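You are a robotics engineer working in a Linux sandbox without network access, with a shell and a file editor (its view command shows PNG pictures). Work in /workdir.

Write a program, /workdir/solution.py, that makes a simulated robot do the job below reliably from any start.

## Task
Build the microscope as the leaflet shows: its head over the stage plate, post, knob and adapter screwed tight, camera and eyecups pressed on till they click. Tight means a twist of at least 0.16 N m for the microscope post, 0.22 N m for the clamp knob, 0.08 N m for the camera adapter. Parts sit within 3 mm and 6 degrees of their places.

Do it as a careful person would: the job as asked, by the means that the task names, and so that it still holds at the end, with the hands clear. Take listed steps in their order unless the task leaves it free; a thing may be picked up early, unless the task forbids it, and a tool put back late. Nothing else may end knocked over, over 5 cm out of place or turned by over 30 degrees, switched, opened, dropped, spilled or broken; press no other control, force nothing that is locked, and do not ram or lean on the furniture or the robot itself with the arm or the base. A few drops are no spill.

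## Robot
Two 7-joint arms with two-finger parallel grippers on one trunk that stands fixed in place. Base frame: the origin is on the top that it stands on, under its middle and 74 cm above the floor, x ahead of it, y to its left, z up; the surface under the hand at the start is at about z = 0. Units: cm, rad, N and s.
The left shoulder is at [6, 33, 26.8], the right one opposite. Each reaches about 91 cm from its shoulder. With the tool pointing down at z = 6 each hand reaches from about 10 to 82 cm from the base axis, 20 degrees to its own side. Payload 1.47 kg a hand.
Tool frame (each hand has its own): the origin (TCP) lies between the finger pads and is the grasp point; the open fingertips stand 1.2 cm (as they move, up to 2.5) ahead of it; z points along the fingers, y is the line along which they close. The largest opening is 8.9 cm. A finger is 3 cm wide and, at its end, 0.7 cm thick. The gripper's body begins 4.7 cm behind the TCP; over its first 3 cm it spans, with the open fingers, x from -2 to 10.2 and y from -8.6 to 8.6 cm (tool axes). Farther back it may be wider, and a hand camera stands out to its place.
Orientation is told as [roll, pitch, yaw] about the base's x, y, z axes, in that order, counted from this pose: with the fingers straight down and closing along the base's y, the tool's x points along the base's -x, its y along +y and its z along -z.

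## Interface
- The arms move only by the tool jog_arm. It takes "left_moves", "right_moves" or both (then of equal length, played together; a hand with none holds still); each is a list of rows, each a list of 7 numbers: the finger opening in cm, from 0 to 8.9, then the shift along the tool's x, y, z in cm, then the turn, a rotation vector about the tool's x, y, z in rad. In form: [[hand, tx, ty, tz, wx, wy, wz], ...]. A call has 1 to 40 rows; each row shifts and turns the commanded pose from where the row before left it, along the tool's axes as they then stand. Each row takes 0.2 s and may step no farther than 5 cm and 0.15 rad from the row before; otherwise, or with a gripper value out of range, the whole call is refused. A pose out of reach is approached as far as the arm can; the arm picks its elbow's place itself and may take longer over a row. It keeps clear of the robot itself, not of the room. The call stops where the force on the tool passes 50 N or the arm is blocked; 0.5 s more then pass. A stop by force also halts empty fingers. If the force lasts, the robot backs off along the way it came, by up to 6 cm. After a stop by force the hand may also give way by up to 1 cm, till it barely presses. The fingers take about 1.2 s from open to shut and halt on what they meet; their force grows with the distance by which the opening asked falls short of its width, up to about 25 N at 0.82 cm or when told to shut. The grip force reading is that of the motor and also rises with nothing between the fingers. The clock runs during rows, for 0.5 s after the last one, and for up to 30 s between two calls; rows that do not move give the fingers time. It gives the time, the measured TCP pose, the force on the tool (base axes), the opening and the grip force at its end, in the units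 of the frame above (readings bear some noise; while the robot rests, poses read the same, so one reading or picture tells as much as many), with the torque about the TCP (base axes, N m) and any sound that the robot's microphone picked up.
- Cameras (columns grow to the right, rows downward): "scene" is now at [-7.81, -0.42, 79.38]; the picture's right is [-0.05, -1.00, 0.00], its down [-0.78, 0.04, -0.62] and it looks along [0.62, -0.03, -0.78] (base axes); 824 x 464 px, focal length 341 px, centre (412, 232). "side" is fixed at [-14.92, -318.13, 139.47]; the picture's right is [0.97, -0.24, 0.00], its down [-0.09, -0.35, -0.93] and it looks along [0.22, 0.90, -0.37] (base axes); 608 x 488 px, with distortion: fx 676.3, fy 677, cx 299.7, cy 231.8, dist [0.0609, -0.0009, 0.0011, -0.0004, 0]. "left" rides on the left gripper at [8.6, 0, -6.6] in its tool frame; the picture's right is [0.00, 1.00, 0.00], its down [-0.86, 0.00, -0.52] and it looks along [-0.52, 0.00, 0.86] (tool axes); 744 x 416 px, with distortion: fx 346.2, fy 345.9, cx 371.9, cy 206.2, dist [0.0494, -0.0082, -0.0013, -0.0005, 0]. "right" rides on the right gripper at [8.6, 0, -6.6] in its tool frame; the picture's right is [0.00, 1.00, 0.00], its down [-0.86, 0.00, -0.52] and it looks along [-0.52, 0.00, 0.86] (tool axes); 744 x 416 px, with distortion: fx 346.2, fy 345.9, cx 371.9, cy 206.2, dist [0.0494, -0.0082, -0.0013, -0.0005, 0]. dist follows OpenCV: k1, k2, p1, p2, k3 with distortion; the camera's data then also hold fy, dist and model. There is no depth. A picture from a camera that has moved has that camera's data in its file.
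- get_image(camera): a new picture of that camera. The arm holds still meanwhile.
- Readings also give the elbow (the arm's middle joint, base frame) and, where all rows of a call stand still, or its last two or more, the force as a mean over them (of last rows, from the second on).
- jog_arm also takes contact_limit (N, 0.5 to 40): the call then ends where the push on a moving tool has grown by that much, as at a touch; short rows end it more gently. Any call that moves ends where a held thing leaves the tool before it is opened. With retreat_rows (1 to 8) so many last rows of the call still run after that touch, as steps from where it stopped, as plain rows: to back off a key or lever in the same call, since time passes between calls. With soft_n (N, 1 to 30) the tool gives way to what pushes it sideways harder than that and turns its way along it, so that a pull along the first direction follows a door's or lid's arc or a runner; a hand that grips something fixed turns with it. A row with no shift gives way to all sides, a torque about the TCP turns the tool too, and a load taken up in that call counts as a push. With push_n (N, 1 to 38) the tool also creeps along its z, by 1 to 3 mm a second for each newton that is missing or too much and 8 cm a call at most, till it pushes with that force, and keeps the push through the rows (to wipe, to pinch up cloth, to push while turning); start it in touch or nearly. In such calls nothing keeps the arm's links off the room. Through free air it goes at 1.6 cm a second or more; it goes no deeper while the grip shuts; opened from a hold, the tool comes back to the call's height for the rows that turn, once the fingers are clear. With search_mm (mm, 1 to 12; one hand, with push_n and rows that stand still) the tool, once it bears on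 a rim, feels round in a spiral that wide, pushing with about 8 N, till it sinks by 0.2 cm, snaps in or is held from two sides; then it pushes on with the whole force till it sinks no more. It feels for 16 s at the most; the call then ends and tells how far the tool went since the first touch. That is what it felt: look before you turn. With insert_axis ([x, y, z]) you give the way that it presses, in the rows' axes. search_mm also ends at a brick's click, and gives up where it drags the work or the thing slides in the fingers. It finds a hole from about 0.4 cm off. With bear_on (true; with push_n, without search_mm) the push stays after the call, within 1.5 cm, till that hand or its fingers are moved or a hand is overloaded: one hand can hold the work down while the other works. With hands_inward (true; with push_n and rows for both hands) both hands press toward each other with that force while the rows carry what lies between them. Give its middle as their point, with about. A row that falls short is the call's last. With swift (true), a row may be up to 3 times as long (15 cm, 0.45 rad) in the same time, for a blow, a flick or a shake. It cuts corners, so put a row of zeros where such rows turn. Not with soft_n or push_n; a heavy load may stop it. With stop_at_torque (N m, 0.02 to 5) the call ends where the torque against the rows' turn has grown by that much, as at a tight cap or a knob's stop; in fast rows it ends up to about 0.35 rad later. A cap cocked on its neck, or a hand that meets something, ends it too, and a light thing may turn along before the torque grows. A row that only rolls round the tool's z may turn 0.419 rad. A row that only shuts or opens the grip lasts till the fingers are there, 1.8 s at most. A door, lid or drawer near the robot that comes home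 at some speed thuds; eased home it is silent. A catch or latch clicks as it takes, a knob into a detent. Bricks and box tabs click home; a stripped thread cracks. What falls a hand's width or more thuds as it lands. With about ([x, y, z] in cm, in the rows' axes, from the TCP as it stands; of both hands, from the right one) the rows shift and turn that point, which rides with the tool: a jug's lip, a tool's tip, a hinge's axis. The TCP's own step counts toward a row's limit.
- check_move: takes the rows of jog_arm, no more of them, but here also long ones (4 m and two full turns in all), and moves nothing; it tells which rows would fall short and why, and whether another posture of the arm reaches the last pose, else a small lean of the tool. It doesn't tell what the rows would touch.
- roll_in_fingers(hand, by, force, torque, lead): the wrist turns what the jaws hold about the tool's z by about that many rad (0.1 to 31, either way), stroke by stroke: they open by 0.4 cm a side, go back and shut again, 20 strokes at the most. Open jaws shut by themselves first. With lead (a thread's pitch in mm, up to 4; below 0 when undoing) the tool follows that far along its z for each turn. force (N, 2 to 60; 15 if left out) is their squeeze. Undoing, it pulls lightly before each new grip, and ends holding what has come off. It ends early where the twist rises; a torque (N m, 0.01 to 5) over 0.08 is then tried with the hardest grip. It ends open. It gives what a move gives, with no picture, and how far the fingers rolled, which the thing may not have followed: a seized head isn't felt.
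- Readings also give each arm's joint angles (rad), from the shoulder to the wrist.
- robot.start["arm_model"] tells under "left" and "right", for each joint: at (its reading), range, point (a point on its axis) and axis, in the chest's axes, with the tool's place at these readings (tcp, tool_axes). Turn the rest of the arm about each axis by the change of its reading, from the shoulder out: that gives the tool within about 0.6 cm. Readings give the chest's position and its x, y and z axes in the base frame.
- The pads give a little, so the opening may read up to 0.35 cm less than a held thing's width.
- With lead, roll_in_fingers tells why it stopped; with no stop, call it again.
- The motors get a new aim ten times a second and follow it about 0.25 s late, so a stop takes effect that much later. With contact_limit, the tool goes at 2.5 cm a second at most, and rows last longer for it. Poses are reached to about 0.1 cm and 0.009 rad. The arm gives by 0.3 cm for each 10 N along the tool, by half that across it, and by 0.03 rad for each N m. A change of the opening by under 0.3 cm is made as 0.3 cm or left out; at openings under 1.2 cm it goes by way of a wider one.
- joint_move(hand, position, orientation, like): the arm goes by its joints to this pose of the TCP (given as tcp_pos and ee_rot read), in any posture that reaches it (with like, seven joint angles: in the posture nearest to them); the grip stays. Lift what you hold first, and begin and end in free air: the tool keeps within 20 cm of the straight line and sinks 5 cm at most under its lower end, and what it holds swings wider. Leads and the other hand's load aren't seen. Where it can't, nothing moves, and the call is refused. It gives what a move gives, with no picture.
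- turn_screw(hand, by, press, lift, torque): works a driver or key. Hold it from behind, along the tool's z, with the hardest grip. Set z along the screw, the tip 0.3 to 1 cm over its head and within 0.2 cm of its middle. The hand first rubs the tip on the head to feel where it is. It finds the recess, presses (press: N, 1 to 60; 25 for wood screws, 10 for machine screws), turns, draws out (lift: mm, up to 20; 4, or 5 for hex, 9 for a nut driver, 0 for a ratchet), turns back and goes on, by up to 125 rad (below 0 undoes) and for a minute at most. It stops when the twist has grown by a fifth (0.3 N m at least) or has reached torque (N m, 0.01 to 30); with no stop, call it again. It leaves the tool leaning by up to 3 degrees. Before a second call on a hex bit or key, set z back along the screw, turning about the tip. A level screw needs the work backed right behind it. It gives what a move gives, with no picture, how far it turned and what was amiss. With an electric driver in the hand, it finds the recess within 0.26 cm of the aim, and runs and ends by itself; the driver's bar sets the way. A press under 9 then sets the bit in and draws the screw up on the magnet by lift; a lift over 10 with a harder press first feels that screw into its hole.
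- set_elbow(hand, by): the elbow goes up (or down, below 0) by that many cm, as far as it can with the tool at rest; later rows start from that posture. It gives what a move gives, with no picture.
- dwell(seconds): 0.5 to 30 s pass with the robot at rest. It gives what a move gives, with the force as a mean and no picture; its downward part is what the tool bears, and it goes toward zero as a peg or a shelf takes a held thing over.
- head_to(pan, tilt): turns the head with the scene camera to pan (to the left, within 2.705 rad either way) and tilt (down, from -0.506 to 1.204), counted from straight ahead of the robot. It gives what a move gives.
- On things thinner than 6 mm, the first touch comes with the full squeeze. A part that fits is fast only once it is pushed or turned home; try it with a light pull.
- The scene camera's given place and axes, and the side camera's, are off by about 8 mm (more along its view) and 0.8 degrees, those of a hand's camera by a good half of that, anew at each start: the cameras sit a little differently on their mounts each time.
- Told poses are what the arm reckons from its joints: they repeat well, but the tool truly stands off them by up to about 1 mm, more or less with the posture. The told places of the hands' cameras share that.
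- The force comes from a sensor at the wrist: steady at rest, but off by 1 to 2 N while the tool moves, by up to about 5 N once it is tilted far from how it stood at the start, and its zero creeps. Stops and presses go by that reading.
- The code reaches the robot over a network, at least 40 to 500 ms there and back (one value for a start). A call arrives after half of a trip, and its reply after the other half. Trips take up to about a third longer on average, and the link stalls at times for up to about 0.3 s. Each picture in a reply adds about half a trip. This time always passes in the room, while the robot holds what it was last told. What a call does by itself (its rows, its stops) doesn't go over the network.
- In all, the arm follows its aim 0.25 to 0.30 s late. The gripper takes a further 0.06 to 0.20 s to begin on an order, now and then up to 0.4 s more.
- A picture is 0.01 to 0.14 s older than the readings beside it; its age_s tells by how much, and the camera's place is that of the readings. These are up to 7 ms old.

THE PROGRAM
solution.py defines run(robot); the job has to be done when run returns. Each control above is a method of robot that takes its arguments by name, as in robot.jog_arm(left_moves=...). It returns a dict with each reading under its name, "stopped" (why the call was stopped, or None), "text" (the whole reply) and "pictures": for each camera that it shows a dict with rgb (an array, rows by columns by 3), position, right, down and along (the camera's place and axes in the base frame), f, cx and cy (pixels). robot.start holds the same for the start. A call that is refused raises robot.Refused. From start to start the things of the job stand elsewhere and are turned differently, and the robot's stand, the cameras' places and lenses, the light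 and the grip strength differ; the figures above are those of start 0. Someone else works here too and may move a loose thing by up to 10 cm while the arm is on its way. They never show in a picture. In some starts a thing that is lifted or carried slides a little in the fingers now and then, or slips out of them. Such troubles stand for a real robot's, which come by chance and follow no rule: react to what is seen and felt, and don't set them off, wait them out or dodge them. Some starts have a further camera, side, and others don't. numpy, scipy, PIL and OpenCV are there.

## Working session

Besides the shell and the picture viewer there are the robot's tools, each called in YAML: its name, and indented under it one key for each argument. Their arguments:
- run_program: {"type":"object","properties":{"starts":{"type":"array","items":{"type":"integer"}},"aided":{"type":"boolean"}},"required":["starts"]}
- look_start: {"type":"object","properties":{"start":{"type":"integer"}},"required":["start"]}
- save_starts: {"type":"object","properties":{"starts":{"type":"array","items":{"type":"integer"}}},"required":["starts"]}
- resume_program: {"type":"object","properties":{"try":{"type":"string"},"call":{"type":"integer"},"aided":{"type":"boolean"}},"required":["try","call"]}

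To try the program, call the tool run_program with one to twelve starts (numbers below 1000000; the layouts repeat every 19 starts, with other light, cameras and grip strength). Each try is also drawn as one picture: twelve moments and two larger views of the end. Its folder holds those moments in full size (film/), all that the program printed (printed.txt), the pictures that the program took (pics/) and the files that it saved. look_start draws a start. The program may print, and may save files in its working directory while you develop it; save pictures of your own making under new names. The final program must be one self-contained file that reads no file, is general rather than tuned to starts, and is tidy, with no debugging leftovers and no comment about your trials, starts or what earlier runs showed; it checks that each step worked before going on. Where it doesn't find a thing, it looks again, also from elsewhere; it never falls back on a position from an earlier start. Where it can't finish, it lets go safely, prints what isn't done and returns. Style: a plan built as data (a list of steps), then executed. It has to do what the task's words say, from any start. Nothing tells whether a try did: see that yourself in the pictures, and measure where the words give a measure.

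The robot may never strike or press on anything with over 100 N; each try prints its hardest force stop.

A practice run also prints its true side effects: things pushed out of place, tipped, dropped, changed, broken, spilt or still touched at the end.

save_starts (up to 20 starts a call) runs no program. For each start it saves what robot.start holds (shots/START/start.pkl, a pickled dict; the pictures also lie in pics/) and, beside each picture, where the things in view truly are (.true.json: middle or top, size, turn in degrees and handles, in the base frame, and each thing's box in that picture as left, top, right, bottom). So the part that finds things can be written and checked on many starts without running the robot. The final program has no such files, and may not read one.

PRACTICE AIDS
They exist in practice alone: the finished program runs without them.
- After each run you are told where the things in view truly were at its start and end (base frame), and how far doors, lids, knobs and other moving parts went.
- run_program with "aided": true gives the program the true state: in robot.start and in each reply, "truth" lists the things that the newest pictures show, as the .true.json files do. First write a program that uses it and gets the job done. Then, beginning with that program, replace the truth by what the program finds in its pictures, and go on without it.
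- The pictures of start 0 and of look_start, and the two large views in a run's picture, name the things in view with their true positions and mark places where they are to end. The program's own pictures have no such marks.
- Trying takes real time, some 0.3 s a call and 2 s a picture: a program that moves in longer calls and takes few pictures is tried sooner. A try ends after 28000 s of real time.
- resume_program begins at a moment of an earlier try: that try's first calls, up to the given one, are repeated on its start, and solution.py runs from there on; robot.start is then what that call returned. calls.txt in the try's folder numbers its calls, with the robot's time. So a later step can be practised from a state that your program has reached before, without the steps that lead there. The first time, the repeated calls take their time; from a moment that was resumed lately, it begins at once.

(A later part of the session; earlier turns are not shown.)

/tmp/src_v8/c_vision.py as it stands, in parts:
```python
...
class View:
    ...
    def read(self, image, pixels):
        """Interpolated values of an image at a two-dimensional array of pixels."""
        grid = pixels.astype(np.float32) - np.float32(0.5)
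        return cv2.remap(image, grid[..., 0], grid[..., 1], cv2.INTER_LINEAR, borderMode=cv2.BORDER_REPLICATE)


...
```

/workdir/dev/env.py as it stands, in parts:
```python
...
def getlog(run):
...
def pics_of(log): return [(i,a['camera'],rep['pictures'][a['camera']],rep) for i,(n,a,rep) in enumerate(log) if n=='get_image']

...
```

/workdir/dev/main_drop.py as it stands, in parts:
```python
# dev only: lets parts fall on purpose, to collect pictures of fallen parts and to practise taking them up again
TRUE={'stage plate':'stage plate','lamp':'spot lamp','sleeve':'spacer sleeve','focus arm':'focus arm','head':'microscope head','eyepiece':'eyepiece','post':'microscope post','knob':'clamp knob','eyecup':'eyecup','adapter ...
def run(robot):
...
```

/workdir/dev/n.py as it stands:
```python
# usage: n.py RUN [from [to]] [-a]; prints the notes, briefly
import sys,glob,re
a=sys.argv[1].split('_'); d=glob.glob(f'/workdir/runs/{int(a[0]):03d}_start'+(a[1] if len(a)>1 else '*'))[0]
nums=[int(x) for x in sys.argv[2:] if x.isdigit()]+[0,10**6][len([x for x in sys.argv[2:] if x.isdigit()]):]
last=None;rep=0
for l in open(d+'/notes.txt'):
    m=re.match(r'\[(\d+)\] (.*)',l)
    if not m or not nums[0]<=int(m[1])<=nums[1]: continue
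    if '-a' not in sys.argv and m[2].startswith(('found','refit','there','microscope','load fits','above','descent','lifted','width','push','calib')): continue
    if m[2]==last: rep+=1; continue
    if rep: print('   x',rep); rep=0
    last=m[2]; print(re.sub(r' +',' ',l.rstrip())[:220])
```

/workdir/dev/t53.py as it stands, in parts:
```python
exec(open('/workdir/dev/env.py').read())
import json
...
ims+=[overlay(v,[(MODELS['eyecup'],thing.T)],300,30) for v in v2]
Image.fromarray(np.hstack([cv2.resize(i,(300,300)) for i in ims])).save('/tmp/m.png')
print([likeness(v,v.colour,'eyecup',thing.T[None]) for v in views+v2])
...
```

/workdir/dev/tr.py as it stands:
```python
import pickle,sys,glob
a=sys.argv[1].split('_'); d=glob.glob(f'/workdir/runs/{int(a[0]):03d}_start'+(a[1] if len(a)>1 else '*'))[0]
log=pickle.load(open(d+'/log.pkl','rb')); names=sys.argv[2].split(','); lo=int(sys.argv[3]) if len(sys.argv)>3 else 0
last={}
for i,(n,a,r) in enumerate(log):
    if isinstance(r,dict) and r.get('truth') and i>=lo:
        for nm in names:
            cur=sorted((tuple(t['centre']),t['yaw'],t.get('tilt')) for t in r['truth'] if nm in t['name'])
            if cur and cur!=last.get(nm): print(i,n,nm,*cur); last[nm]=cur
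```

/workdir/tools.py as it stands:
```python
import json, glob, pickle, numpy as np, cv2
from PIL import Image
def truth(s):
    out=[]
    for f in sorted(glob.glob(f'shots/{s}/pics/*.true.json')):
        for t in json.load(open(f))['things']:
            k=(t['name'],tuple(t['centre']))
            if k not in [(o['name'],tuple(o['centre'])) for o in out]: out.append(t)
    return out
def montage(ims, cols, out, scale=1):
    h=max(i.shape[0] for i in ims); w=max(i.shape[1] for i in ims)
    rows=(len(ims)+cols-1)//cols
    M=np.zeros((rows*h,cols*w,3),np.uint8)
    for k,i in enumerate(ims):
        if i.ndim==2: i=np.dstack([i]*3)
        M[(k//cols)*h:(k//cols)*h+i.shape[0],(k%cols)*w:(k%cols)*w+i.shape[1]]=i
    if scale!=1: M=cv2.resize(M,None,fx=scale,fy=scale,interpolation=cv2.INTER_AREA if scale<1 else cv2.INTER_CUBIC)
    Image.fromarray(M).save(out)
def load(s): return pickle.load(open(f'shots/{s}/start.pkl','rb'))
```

```bash
cd /workdir && python3 dev/n.py 39_121 113 222 | cut -c1-170 | grep -v 'leg lamp'; python3 dev/tr.py 39_121 'spot lamp' 130 | cut -c1-120 | awk '$1<216' | sed 's/((63.[0-9], -21.3, 1.5), 102.0, 8[0-9])//; s/spot lamp//' | tr '\n' ';' | cut -c1-2200
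```

```text
[113] seated stage plate [-0.01 -0.06 -0.01] [-0.89 -0.2 0. ] 0.61
[113] == left lamp t 270.10
[129] load lamp [0.04 0. 0.05] [-0. -0.04 0. ] sight -0.02 0.58
[132] load lamp [ 0.08 -0. 0.1 ] [-0. -0.03 0. ] sight -0.07 0.36
[133] == left lamp hover t 318.50
[134] load lamp [0.02 0. 0.03] [-0. -0.02 0. ] sight -0.11 0.38
[134] sight [-0.01 -0.11 -0.07] 0.54
[134] sight [-0.01 -0.11 -0.07] 0.56
[137] press [ 0.04 -0.19 1.39] [-0.1 -1.6 3.2] 1.20
[138] search it sank and bears again, or is held from two sides; the commanded pose is now the measured one [ 0.02 0.02 -0.23] [-1.3 -1.5 2.4] 1.20
[160] load lamp [ 0.01 -0.01 0.02] [ 0.01 0.01 -0. ] sight -0.07 0.48
[162] load lamp [-0.01 0.01 -0.01] [-0. 0.02 0. ] sight -0.12 0.37
[163] == left lamp hover t 379.30
[164] load lamp [-0. 0.01 -0. ] [-0. 0. 0.] sight -0.08 0.37
[164] sight [ 0.09 -0.05 -0.02] 0.64
[164] sight [ 0.1 -0.05 -0.02] 0.75
[167] press [-0.01 0.1 1.42] [-1.1 0.1 3.7] 1.77
[168] search it sank and bears again, or is held from two sides; the commanded pose is now the measured one [-0.56 -0.24 0.48] [-0.3 -0.2 -0.6] 1.77
[174] seated left lamp [-0.12 0.05 -0.09] [-0.54 0.44 -0.33] 0.07
[174] TROUBLE not seated
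[187] seek lamp [[-0.04 -0.66 0.75] / [52.52 12.51 0.87]] 0.55
[206] load lamp [-0.03 0.03 -0.04] [-0.01 -0.01 0. ] sight -0.10 0.55
[209] load lamp [0.01 0.03 0.01] [-0. 0. -0.] sight -0.10 0.54
[212] put down [-0.02 -0.06 -0.04] [-0.8 -0.7 2.7]
[221] seek lamp [[-0.89 0.26 0.38] / [47.51 28.62 1.12]] 0.51
130 joint_move  ((63.4, -21.3, 1.5), 102.0, 90) ((64.7, 2.8, 11.2), -25.0, 65);131 joint_move  ((52.3, 9.6, 11.2), 90.0, 12) ((63.4, -21.3, 1.5), 102.0, 90);132 get_image  ((52.4, 9.6, 11.2), 90.0, 12) ((63.4, -21.3, 1.5), 102.0, 90);133 jog_arm  ((52.4, 9.8, 9.0), 90.0, 13) ((63.4, -21.3, 1.5), 102.0, 90);135 jog_arm  ((52.4, 9.7, 7.7), 90.0, 14) ((63.4, -21.3, 1.5), 102.0, 90);136 jog_arm  ((52.5, 9.7, 7.3), 90.0, 14) ((63.4, -21.3, 1.5), 102.0, 90);137 jog_arm  ((52.6, 9.7, 7.3), 90.0, 14) ((63.4, -21.3, 1.5), 102.0, 90);138 jog_arm  ((52.1, 9.7, 6.1), 89.0, 0) ((63.4, -21.3, 1.5), 102.0, 90);139 jog_arm  ((52.1, 9.7, 6.1), 89.0, 1) ((63.4, -21.3, 1.5), 102.0, 90);158 jog_arm  ((52.2, 9.7, 6.1), 88.0, 2) ((63.4, -21.3, 1.5), 102.0, 90);159 jog_arm  ((52.1, 9.8, 9.0), 88.0, 2) ((63.4, -21.3, 1.5), 102.0, 90);161 joint_move  ((52.2, 7.0, 11.5), -94.0, 3) ((63.4, -21.3, 1.5), 102.0, 90);163 jog_arm  ((52.1, 7.1, 8.9), -94.0, 3) ((63.4, -21.3, 1.5), 102.0, 90);164 get_image  ((52.1, 7.1, 8.8), -94.0, 3) ((63.4, -21.3, 1.5), 102.0, 90);165 jog_arm  ((52.3, 7.1, 7.9), -94.0, 3) ((63.4, -21.3, 1.5), 102.0, 90);166 jog_arm  ((52.3, 7.1, 7.5), -94.0, 3) ((63.4, -21.3, 1.5), 102.0, 90);167 jog_arm  ((52.4, 7.1, 7.5), -94.0, 3) ((63.4, -21.3, 1.5), 102.0, 90);168 jog_arm  ((52.0, 8.1, 6.9), -97.0, 15) ((63.4, -21.3, 1.5), 102.0, 90);169 jog_arm  ((52.2, 9.3, 3.1), -94.0, 41) ((63.4, -21.3, 1.5), 102.0, 90);204 jog_arm  ((52.2, 9.3, 3.1), -93.0, 41) ((63.4, -21.3, 1.5), 102.0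, 90);205 jog_arm  ((52.3, 9.3, 8.1), -93.0, 41) ((63.4, -21.3, 1.5), 102.0, 90);207 joint_move  ((52.3, 9.2, 16.1), -93.0, 41) ((63.4, -21.3, 1.5), 102.0, 90);208 joint_move  ((43.8, 30.3, 7.1), -153.0, 69) ((63.4, -21.3, 1.5), 102.0, 90);210 jog_arm  ((43.7, 30.4, 2.6), -154.0, 70) ((63.4, -21.3, 1.5), 102.0, 90);211 jog_arm  ((43.8, 30.4, 2.0), -153.0, 69) ((63.4, -21.3, 1.5), 102.0, 90);213 jog_arm  ((43.6, 29.9, 1.5), 170.0, 67) ((63.4, -21.3, 1.5), 102.0, 90);214 jog_arm  ((43.6, 29.9, 1.5), 165.0, 67) ((63.4, -21.3, 1.5), 102.0, 90);
```

```bash
cd /workdir && python3 - <<'E'
exec(open('/workdir/dev/env.py').read())
log=getlog('39_121'); P={i:p for i,c,p,r in pics_of(log)}
ks=[k for k in P if k in (134,156,160,162,164,171,173,190,208,211,220)] ; print([k for k in P if 125<k<225])
ks=[k for k in P if 130<k<225 and k not in (143,149,147,141,177,179,181,183,185,187,194,196,217)][:12]
ims=[]
for k in ks:
    im=P[k]['rgb'][60:416,190:550].copy(); im=(255*(im/255.)**0.7).astype(np.uint8); cv2.putText(im,str(k),(4,20),0,0.7,(255,255,0),2); ims.append(im)
while len(ims)%4: ims.append(0*ims[0])
Image.fromarray(np.vstack([np.hstack(ims[i:i+4]) for i in range(0,len(ims),4)])).save('/tmp/m.png')
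E
```

```text
[126, 129, 132, 134, 142, 144, 148, 150, 154, 157, 160, 162, 164, 172, 174, 178, 180, 183, 185, 187, 189, 191, 196, 198, 200, 203, 206, 209, 218, 221]
```

View /tmp/m.png

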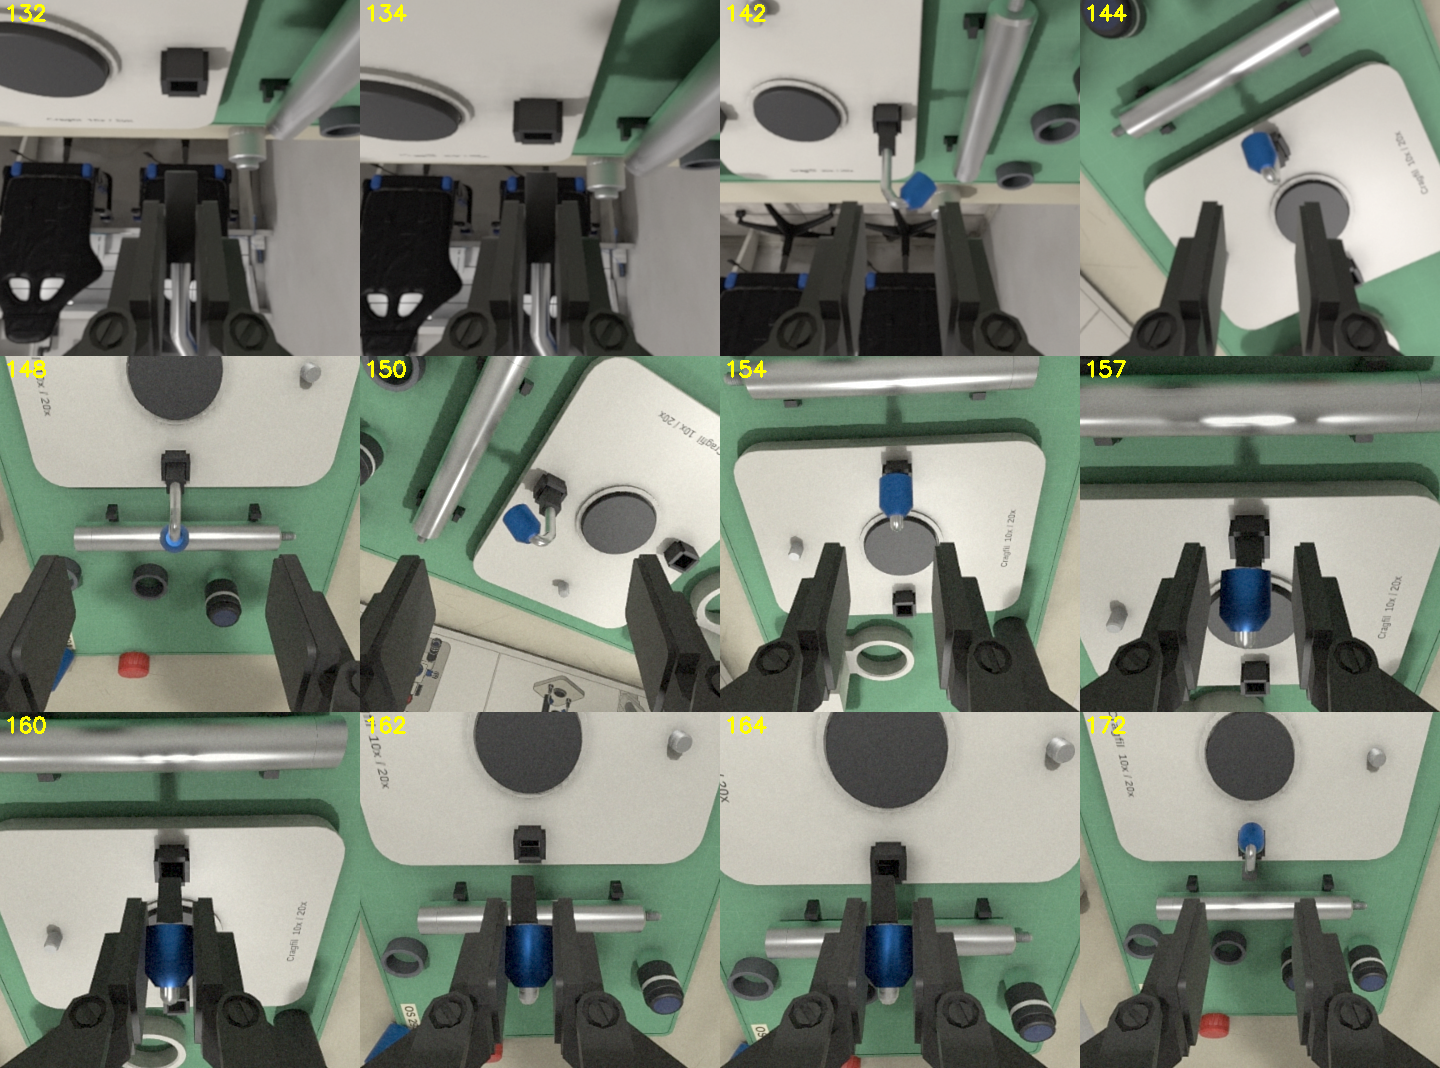

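```bash
cd /workdir && ls && wc -l src/*
```

```text
build.py
dev
pics
runs
shots
solution.py
src
start0
tools.py
   210 src/a_geometry.py
    98 src/b_parts.py
   292 src/c_vision.py
   286 src/d_arms.py
   201 src/e_bench.py
   262 src/f_survey.py
   349 src/g_grips.py
    59 src/h_plan.py
   311 src/i_lookout.py
   425 src/j_job.py
  2493 total
```

```bash
cd /workdir && cp -r src /tmp/src_v9 && cat src/j_job.py
```

```text
# ---------------------------------------------------------------- doing the job

EXTRA_TORQUE = 0.1
OFF_LINE = 0.14
PUSHING_WIDTH = 2.2
TIGHT = 'rose to the torque asked for'


class Job:
    """Carries the parts and joins them."""

    def __init__(self, robot):
        readings = dict(robot.start)
        self.hands = [Hand(robot, side, readings) for side in ('left', 'right')]
        self.bench = Bench(self.hands)
        self.lookout = Lookout(self.bench)
        self.joining = None  # the hand that has begun to join a part and has not finished

    # ---- carrying

    def come_near(self, hand, thing, T, grip, width, lead):
        """Takes a hand to where its straight way to a part's pose T begins; returns the variant of T that it chose."""
        poses = alike(thing.kind, T)
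        [result] = access(self.bench, [hand], poses @ grip, width, lead, [thing])
        joints = result.shut_joints if hand.load else result.open_joints
        cost = result.cost + 0.1 * np.abs(joints - hand.joints).sum(1)
        for index in np.argsort(cost)[:4]:
            if np.isfinite(cost[index]):
                hand.loose_opening = result.opening[index]
                if not hand.load:
                    hand.set_opening(hand.loose_opening)
                if self.bench.travel(hand, joints[index]):
                    return poses[index]
        raise NoWay(f'the {hand.side} hand finds no way with the {thing.kind}')

    def grasp(self, hand, thing, grip, views):
        """Grips a part that the views show, unless it has been moved meanwhile."""
        thing.T = self.come_near(hand, thing, thing.T, grip.T, grip.width, way_out(thing))
        view = hand.look()
        if thing.doubted and self.lookout.is_gone(thing, view):
            raise Trouble(f'the {thing.kind} is not where it was')
        self.lookout.refit(thing, [view, view, *views[-1:]])
        tool = thing.T @ grip.T
        if not hand.move(backed(tool, 3.5), stride=1.0, contact_limit=6):
            hand.move(tool, stride=0.5, contact_limit=6)
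        miss = (inverse(tool) @ hand.T)[:3, 3]
        note('descent', (hand.readings['stopped'] or '')[:20], miss, hand.reading('wrist_force'))
        if np.linalg.norm(miss) < 0.5 and not (thing.doubted and self.lookout.is_gone(thing, hand.look())):
            give = GIVE.get(thing.kind, 0)
            hand.set_opening(grip.width - give if give else 0)
            note('width', hand.width, grip.width, hand.reading('wrist_force'), hand.reading('gripper_force'))
            if hand.width < 0.3 or hand.reading('gripper_force') < 0.9:
                thing.missed.append(thing.T)
            elif -0.6 - give < hand.width - grip.width < 0.6:
                hand.load, hand.grip, thing.missed = thing, grip.closed.T @ pose(miss * (1, 0, 1)), []
                hand.load_width, hand.least_width = grip.width, hand.width - 0.6 - give
                return
        self.back_off(hand)
        raise Trouble(f'the fingers missed the {thing.kind}')

    def lift(self, hand):
        """Lifts the gripped part clear; tells whether it came."""
        stopped = hand.move(shifted(hand.T, way_out(hand.load)), stride=0.8, contact_limit=12)
        note('lifted', stopped, hand.width, hand.reading('wrist_force'))
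        if not stopped:
            hand.load.sunk = hand.load.rolled = 0.0
        return not stopped

    def check_hold(self, hand):
        """Looks at how the part sits between the fingers; returns the view."""
        view = hand.look()
        if not self.lookout.refit_load(hand, view) and hand.load.doubted:
            raise Trouble(f'the {hand.load.kind} is not seen between the fingers')
        return view

    def back_off(self, hand):
        hand.set_opening(hand.loose_opening)
        hand.move(backed(hand.T, APPROACH), stride=1.2)

    def release(self, hand, sunk=0.0):
        thing, hand.load = hand.load, None
        thing.T, thing.sunk = hand.T @ inverse(hand.grip), sunk
        self.back_off(hand)

    def put_down(self, hand, T):
        thing = hand.load
        T = self.come_near(hand, thing, T, hand.grip, hand.load_width, LIFT * Z)
        self.lookout.refit_load(hand, hand.look())
        if not hand.move(shifted(T, 0.6 * Z) @ hand.grip, stride=1.0, contact_limit=4):
            hand.move(shifted(T, -0.3 * Z) @ hand.grip, stride=0.1, contact_limit=2.5)
        hand.press(-Z, 1.5)
        note('put down', (hand.T @ inverse(hand.grip) - T)[:3, 3], hand.reading('wrist_force'))
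        self.release(hand)
        thing.T = T

    def set_aside(self, hand):
        """Puts the held part down at the handiest free place."""
        thing, taking = hand.load, np.array([[0 if other is hand else np.inf for other in self.hands]])
        thing.T = hand.T @ inverse(hand.grip)
        for leg in legs_aside(self.bench, thing, [Grip(hand.grip, hand.load_width, 0)], taking):
            with suppress(NoWay):
                return self.put_down(hand, leg.T)
        raise NoWay(f'there is no place for the {thing.kind}')

    # ---- joining

    def lower(self, hand, step, goal):
        """Lets the held part down along the axis of its seat until it bears; tells whether it has gone in."""
        axis = goal[:3, 2]

        def height():
            return (inverse(goal) @ hand.T @ inverse(hand.grip))[2, 3] - step.catch

        near = np.clip((step.depth - step.catch) / 2, 0.25, 0.45)
        hand.move(shifted(goal, axis * (step.depth + 0.4)) @ hand.grip, stride=0.5, contact_limit=4)
        rep('above', hand, goal)
        for _ in range(2):
            deep = shifted(hand.T, -axis * (height() + step.catch))
            hand.move(deep, stride=0.2 if step.depth < 5 else 0.5, contact_limit=4, soft_n=1.5)
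            for _ in range(4):
                before = height()
                hand.press(-axis, 3)
                rep('press', hand, goal)
                if not near <= height() < before - 0.05:
                    break
            if height() < near:
                return height() > -1.0
            before = height()
            sank = 'sank' in (hand.press(-axis, 8, search_mm=4) or '') or height() < before - 0.5
            rep('search', hand, goal)
            if hand.heard_click or height() < near + 0.4 * sank:
                return True
            if not sank:
                break
        return False

    def roll(self, hand, step, thing, by):
        """Turns a part on its thread; tells whether it has come tight."""
        torque = (step.torque + EXTRA_TORQUE) * (1 if by > 0 else 2)
        reply = hand.call('roll_in_fingers', hand=hand.side, by=by, force=25, torque=torque,
                          lead=math.copysign(10 * step.pitch, by))
        thing.rolled += reply.get('fingers rolled', 0)
        note('roll', by, thing.rolled, reply['stopped'], hand.sounds)
        return TIGHT in (reply['stopped'] or '')

    def screw(self, hand, step, thing):
        """Turns a part until it is tight, and tells whether it is; one that binds too early is undone again."""
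        due = 2 * PI * step.catch / step.pitch
        tight = any(self.roll(hand, step, thing, 31) for _ in range(3 + int(due / 15)))
        if tight and thing.rolled < 0.75 * due:
            self.roll(hand, step, thing, -min(31, abs(thing.rolled) + 2))
            return False
        return tight

    def click(self, hand, axis):
        """Presses harder and harder until a click is heard or the fingers slide; tells whether it has clicked."""
        start = hand.T
        for force in (10, 14, 17, 20, 24, 30):
            if hand.heard_click or (start - hand.T)[:3, 3] @ axis > 1.0:
                break
            hand.press(-axis, force, 5)
            note('push', force, hand.reading('wrist_force'), hand.sounds)
        return hand.heard_click

    def push_on_top(self, hand, thing):
        """Presses a part that stands in its seat with the fingertips on its top; tells whether it has clicked."""
        axis, top = thing.T[:3, 2], apply(thing.T, hull_points(thing.kind)[:, 2].max() * Z)
        hand.set_opening(PUSHING_WIDTH)
        tip = (-1.5 * np.clip(5 * axis @ hand.T[:3, 0], -1, 1), 0, fingertip(PUSHING_WIDTH))
        touching = shifted(hand.T, top - apply(hand.T, tip))
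        clicked = False
        if not hand.move(shifted(touching, 1.2 * axis), stride=1.0, contact_limit=4):
            hand.move(shifted(touching, -0.5 * axis), stride=0.2, contact_limit=4)
            clicked = self.click(hand, axis)
        hand.move(shifted(touching, 2 * axis), backed(shifted(touching, 2 * axis), 4), stride=1.2)
        return clicked

    def fasten(self, hand, step, stuck):
        """Makes the part in the seat fast as the step asks, and lets go of it; it is `stuck` if it has borne a pull."""
        thing, seat = hand.load, self.bench.seat_of(step)
        if step.join == 'screw':
            fast = self.screw(hand, step, thing)
        else:
            fast = step.join == 'set' or stuck or self.click(hand, seat[:3, 2])
        self.release(hand, step.depth)
        if not fast and step.join == 'click':
            thing.T = seat @ pose(step.catch * Z)
            fast = self.push_on_top(hand, thing)
        if not fast:
            raise Trouble(f'the {step.name} has not come fast')
        self.joining = None

    def insert(self, hand, step, T):
        """Brings the held part over the pose T in its seat and lets it down into it."""
        bench, thing, lead = self.bench, hand.load, T[:3, 2] * (step.depth + 1.5)
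        T = self.come_near(hand, thing, T, hand.grip, hand.load_width, T[:3, 2] * step.lead)
        variant = inverse(bench.seat_of(step)) @ T
        self.check_hold(hand)
        hand.move(shifted(T, lead) @ hand.grip, stride=0.8, contact_limit=4)
        checkpoint(self, step.name + ' hover')
        for _ in range(2):
            view = self.check_hold(hand)
            askew = angle_between(hand.grip[:3, 2], -Z) > 0.08 or np.linalg.norm(hand.grip[:2, 3]) > 0.22
            if askew and step.join == 'screw':
                raise Trouble(f'the {step.name} is held askew')
            goal = self.lookout.sight_seat(step, view, Thing(thing.kind, view.tool @ inverse(hand.grip))) @ variant
            hand.sounds, self.joining = '', hand
            if self.lower(hand, step, goal):
                return
            rise = (shifted(goal, lead) @ hand.grip - hand.T)[:3, 3] @ goal[:3, 2]
            if hand.move(shifted(hand.T, rise * goal[:3, 2]), stride=0.5, contact_limit=12):
                return
        raise Trouble(f'the {step.name} does not go in')

    # ---- a whole step

    def free(self, hand):
        """Frees a hand after a trouble: it sets its part aside, or looks for it if it has lost it."""
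        thing = hand.load
        if thing is None:
            return
        hand.load, hand.opening = None, 0.0
        hand.jog(hand.still(8))
        if hand.width > 0.3:
            hand.load, hand.least_width = thing, 0.3
            self.set_aside(hand)
        else:
            thing.T, thing.sunk, thing.dropped = hand.T @ inverse(hand.grip), 0.0, True
            hand.move(shifted(hand.T, 4 * Z), stride=1.0, contact_limit=8)
            hand.set_opening(WIDE_OPEN)
            self.lookout.find_again(thing, hand)

    def recover(self, step):
        """Frees both hands and, if a joint has failed, looks at how far the microscope has given way."""
        bench = self.bench
        for hand in self.hands:
            self.free(hand)
        hand, self.joining = self.joining, None
        if hand:
            was = bench.seat_of(step)
            bench.give_way_to(hand)
            self.lookout.review(hand, bench.built[step.host])
            for thing in bench.loose(step.kind):
                if thing.sunk:
                    thing.T = bench.seat_of(step) @ inverse(was) @ thing.T

    def carry(self, step, leg, views):
        """Takes a part along one leg of its way."""
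        hand, thing = leg.hand, leg.thing
        self.bench.give_way_to(hand)
        self.grasp(hand, thing, leg.grip, views)
        hand.sounds = ''
        stuck = not self.lift(hand)
        if stuck and not (leg.in_seat and thing.sunk):
            self.release(hand, thing.sunk)
            raise Trouble(f'the {thing.kind} does not come free')
        if not stuck:
            self.check_hold(hand)
            if not leg.in_seat:
                return self.put_down(hand, leg.T)
            self.insert(hand, step, leg.T)
        self.fasten(hand, step, stuck)

    def bring(self, step):
        """Brings a part into its seat, leg by leg, and makes it fast there; returns the last leg."""
        bench, examined, troubles = self.bench, {}, []
        things = bench.loose(step.kind)
        for _ in range(30):
            try:
                self.recover(step)
                things = [thing for thing in things if thing.sunk] or things
                goal = bench.seat_of(step)
                leg = next_leg(bench, things, goal, goal[:3, 2] * step.lead, step.join == 'screw')
                note('leg', leg.thing.kind, leg.cost, *((leg.hand.side, (GRIPS[leg.thing.kind] + [leg.grip]).index(leg.grip), leg.grip.cost, leg.T[:3, 3], leg.in_seat) if leg.hand else ()))
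                if leg.cost == np.inf:
                    unsure = [thing for thing in things if all(thing is not seen for _, seen in examined)]
                    if not unsure:
                        raise Lost('the fingers find no way to it')
                    leg = Leg(np.inf, unsure[0], min(self.hands, key=lambda h: -h.outward * unsure[0].T[1, 3]))
                if (leg.hand, leg.thing) not in examined:
                    examined[leg.hand, leg.thing] = self.lookout.examine(leg.hand, leg.thing)
                    continue
                views, examined = examined[leg.hand, leg.thing], {}
                leg.thing.failed.append((leg.hand, leg.grip))
                self.carry(step, leg, views)
                leg.thing.failed.pop()
                if leg.T is goal:
                    return leg
                things = [leg.thing] if leg.thing in things and leg.cost > 0 else things
            except Trouble as trouble:
                note('TROUBLE', trouble, self.hands[0].readings['stopped'], [hand.sounds for hand in self.hands])
                examined, troubles = {}, [*troubles, trouble]
                if sum(isinstance(earlier, Lost) for earlier in troubles) == 3:
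                    break
        raise troubles[-1] if troubles else Trouble('it needs too many new grips')

    def confirm(self, step, hand, thing):
        """Looks at a part that has been let go in its seat; if it sits right, it joins the microscope."""
        bench = self.bench
        strength, shift, turn = self.lookout.seat_error(step, thing, self.lookout.review(hand, thing))
        if strength < SEEN:
            return False
        thing.T = bench.seat_of(step)
        if step.join == 'set':
            thing.T = thing.T @ pose(shift, spin(turn))
            if np.linalg.norm(shift) > 0.28 or abs(turn[2]) > 0.07 or np.linalg.norm(turn) > 0.09:
                return False
        thing.built, bench.built[step.name] = True, thing
        return True

    def install(self, step):
        for _ in range(4):
            leg = self.bring(step)
            if self.confirm(step, leg.hand, leg.thing):
                return
            note('TROUBLE not seated')
        raise Trouble('it does not sit right')

    # ---- setting built parts straight

    @contextmanager
    def holding(self, things, axial=False):
        """Has the handiest hand hold one of some built parts, and let go of it afterwards."""
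        for attempts_left in reversed(range(5)):
            leg = leg_to_hold(self.bench, things, axial)
            if leg.cost == np.inf:
                raise NoWay(f'the fingers find no way to the {leg.thing.kind}')
            hand, thing, place = leg.hand, leg.thing, leg.thing.T
            note('hold', thing.kind, leg.cost, hand.side, GRIPS[thing.kind].index(leg.grip))
            try:
                self.bench.give_way_to(hand)
                self.grasp(hand, thing, leg.grip, [])
                break
            except Trouble:
                note('TROUBLE', __import__('sys').exception())
                thing.failed.append((hand, leg.grip))
                if not attempts_left:
                    raise
            finally:
                thing.T, hand.load = place, None
        try:
            yield hand
        finally:
            self.back_off(hand)

    @contextmanager
    def slackened(self, step):
        """Undoes the screw of a step a little, if there is one, and tightens it again afterwards."""
        screws = [self.bench.built[step.name]] if step else []
        for thing in screws:
            with self.holding(screws, axial=True) as hand:
                self.roll(hand, step, thing, -1.0)
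        try:
            yield
        finally:
            for thing in screws:
                with self.holding(screws, axial=True) as hand:
                    if not self.screw(hand, step, thing):
                        raise Trouble(f'the {step.name} has not come fast again')

    def straighten(self, step):
        bench, part = self.bench, self.bench.built[step.part]
        for attempts_left in reversed(range(4)):
            offset = apply(inverse(bench.built['base'].T) @ part.T, step.mark)[1]
            note('offset', step.name, offset)
            if abs(offset) < OFF_LINE * (1 if attempts_left else 2):
                return
            if attempts_left:
                swing_by = part.T @ turned(-Z * offset / step.mark[0]) @ inverse(part.T)
                with self.slackened(step.clamp), self.holding([bench.built[name] for name in step.handles]) as hand:
                    hand.move(swing_by @ hand.T, stride=0.1, contact_limit=8)
                    note('swung', hand.readings['stopped'], hand.reading('wrist_force'))
                    for thing in bench.riders(step.part):
                        thing.T = swing_by @ thing.T
                bench.give_way_to(hand)
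                self.lookout.review(hand, part)
        raise Trouble(f'the {step.part} does not come straight')

    # ---- the plan's steps and its end

    def attempt(self, step):
        """Carries out a step of the plan; tells whether it has been done."""
        try:
            (self.install if isinstance(step, Step) else self.straighten)(step)
        except Trouble as trouble:
            print(f'{step.name}: {trouble}.')
            return False
        return True

    def let_go(self, hand):
        """Sets a held part aside or, failing that, lowers it onto whatever is under it."""
        with suppress(Trouble):
            self.set_aside(hand)
        if hand.load:
            hand.load = None
            hand.move(shifted(hand.T, -hand.T[2, 3] * Z), stride=0.5, contact_limit=3)
            self.back_off(hand)

    def finish(self):
        """Lets go of what is still held, and takes both hands clear."""
        for hand in sorted(self.hands, key=lambda hand: hand.load is None):
            try:
                if hand.load:
                    self.let_go(hand)
                if self.bench.things:
                    self.bench.park(hand)
            except Trouble as trouble:
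                print(f'The {hand.side} hand is not clear: {trouble}.')


def run(robot):
    job, undone = Job(robot), list(PLAN)
    try:
        job.lookout.survey(robot.start['pictures']['scene'])
        for step in PLAN:
            checkpoint(job, step.name)
            if job.attempt(step):
                undone.remove(step)
            elif isinstance(step, Step):
                break
    except Trouble as trouble:
        print(f'Stopped: {trouble}.')
    finally:
        job.finish()
        print(f'Not done: {", ".join(step.name for step in undone)}.' if undone else 'The microscope is built.')
```

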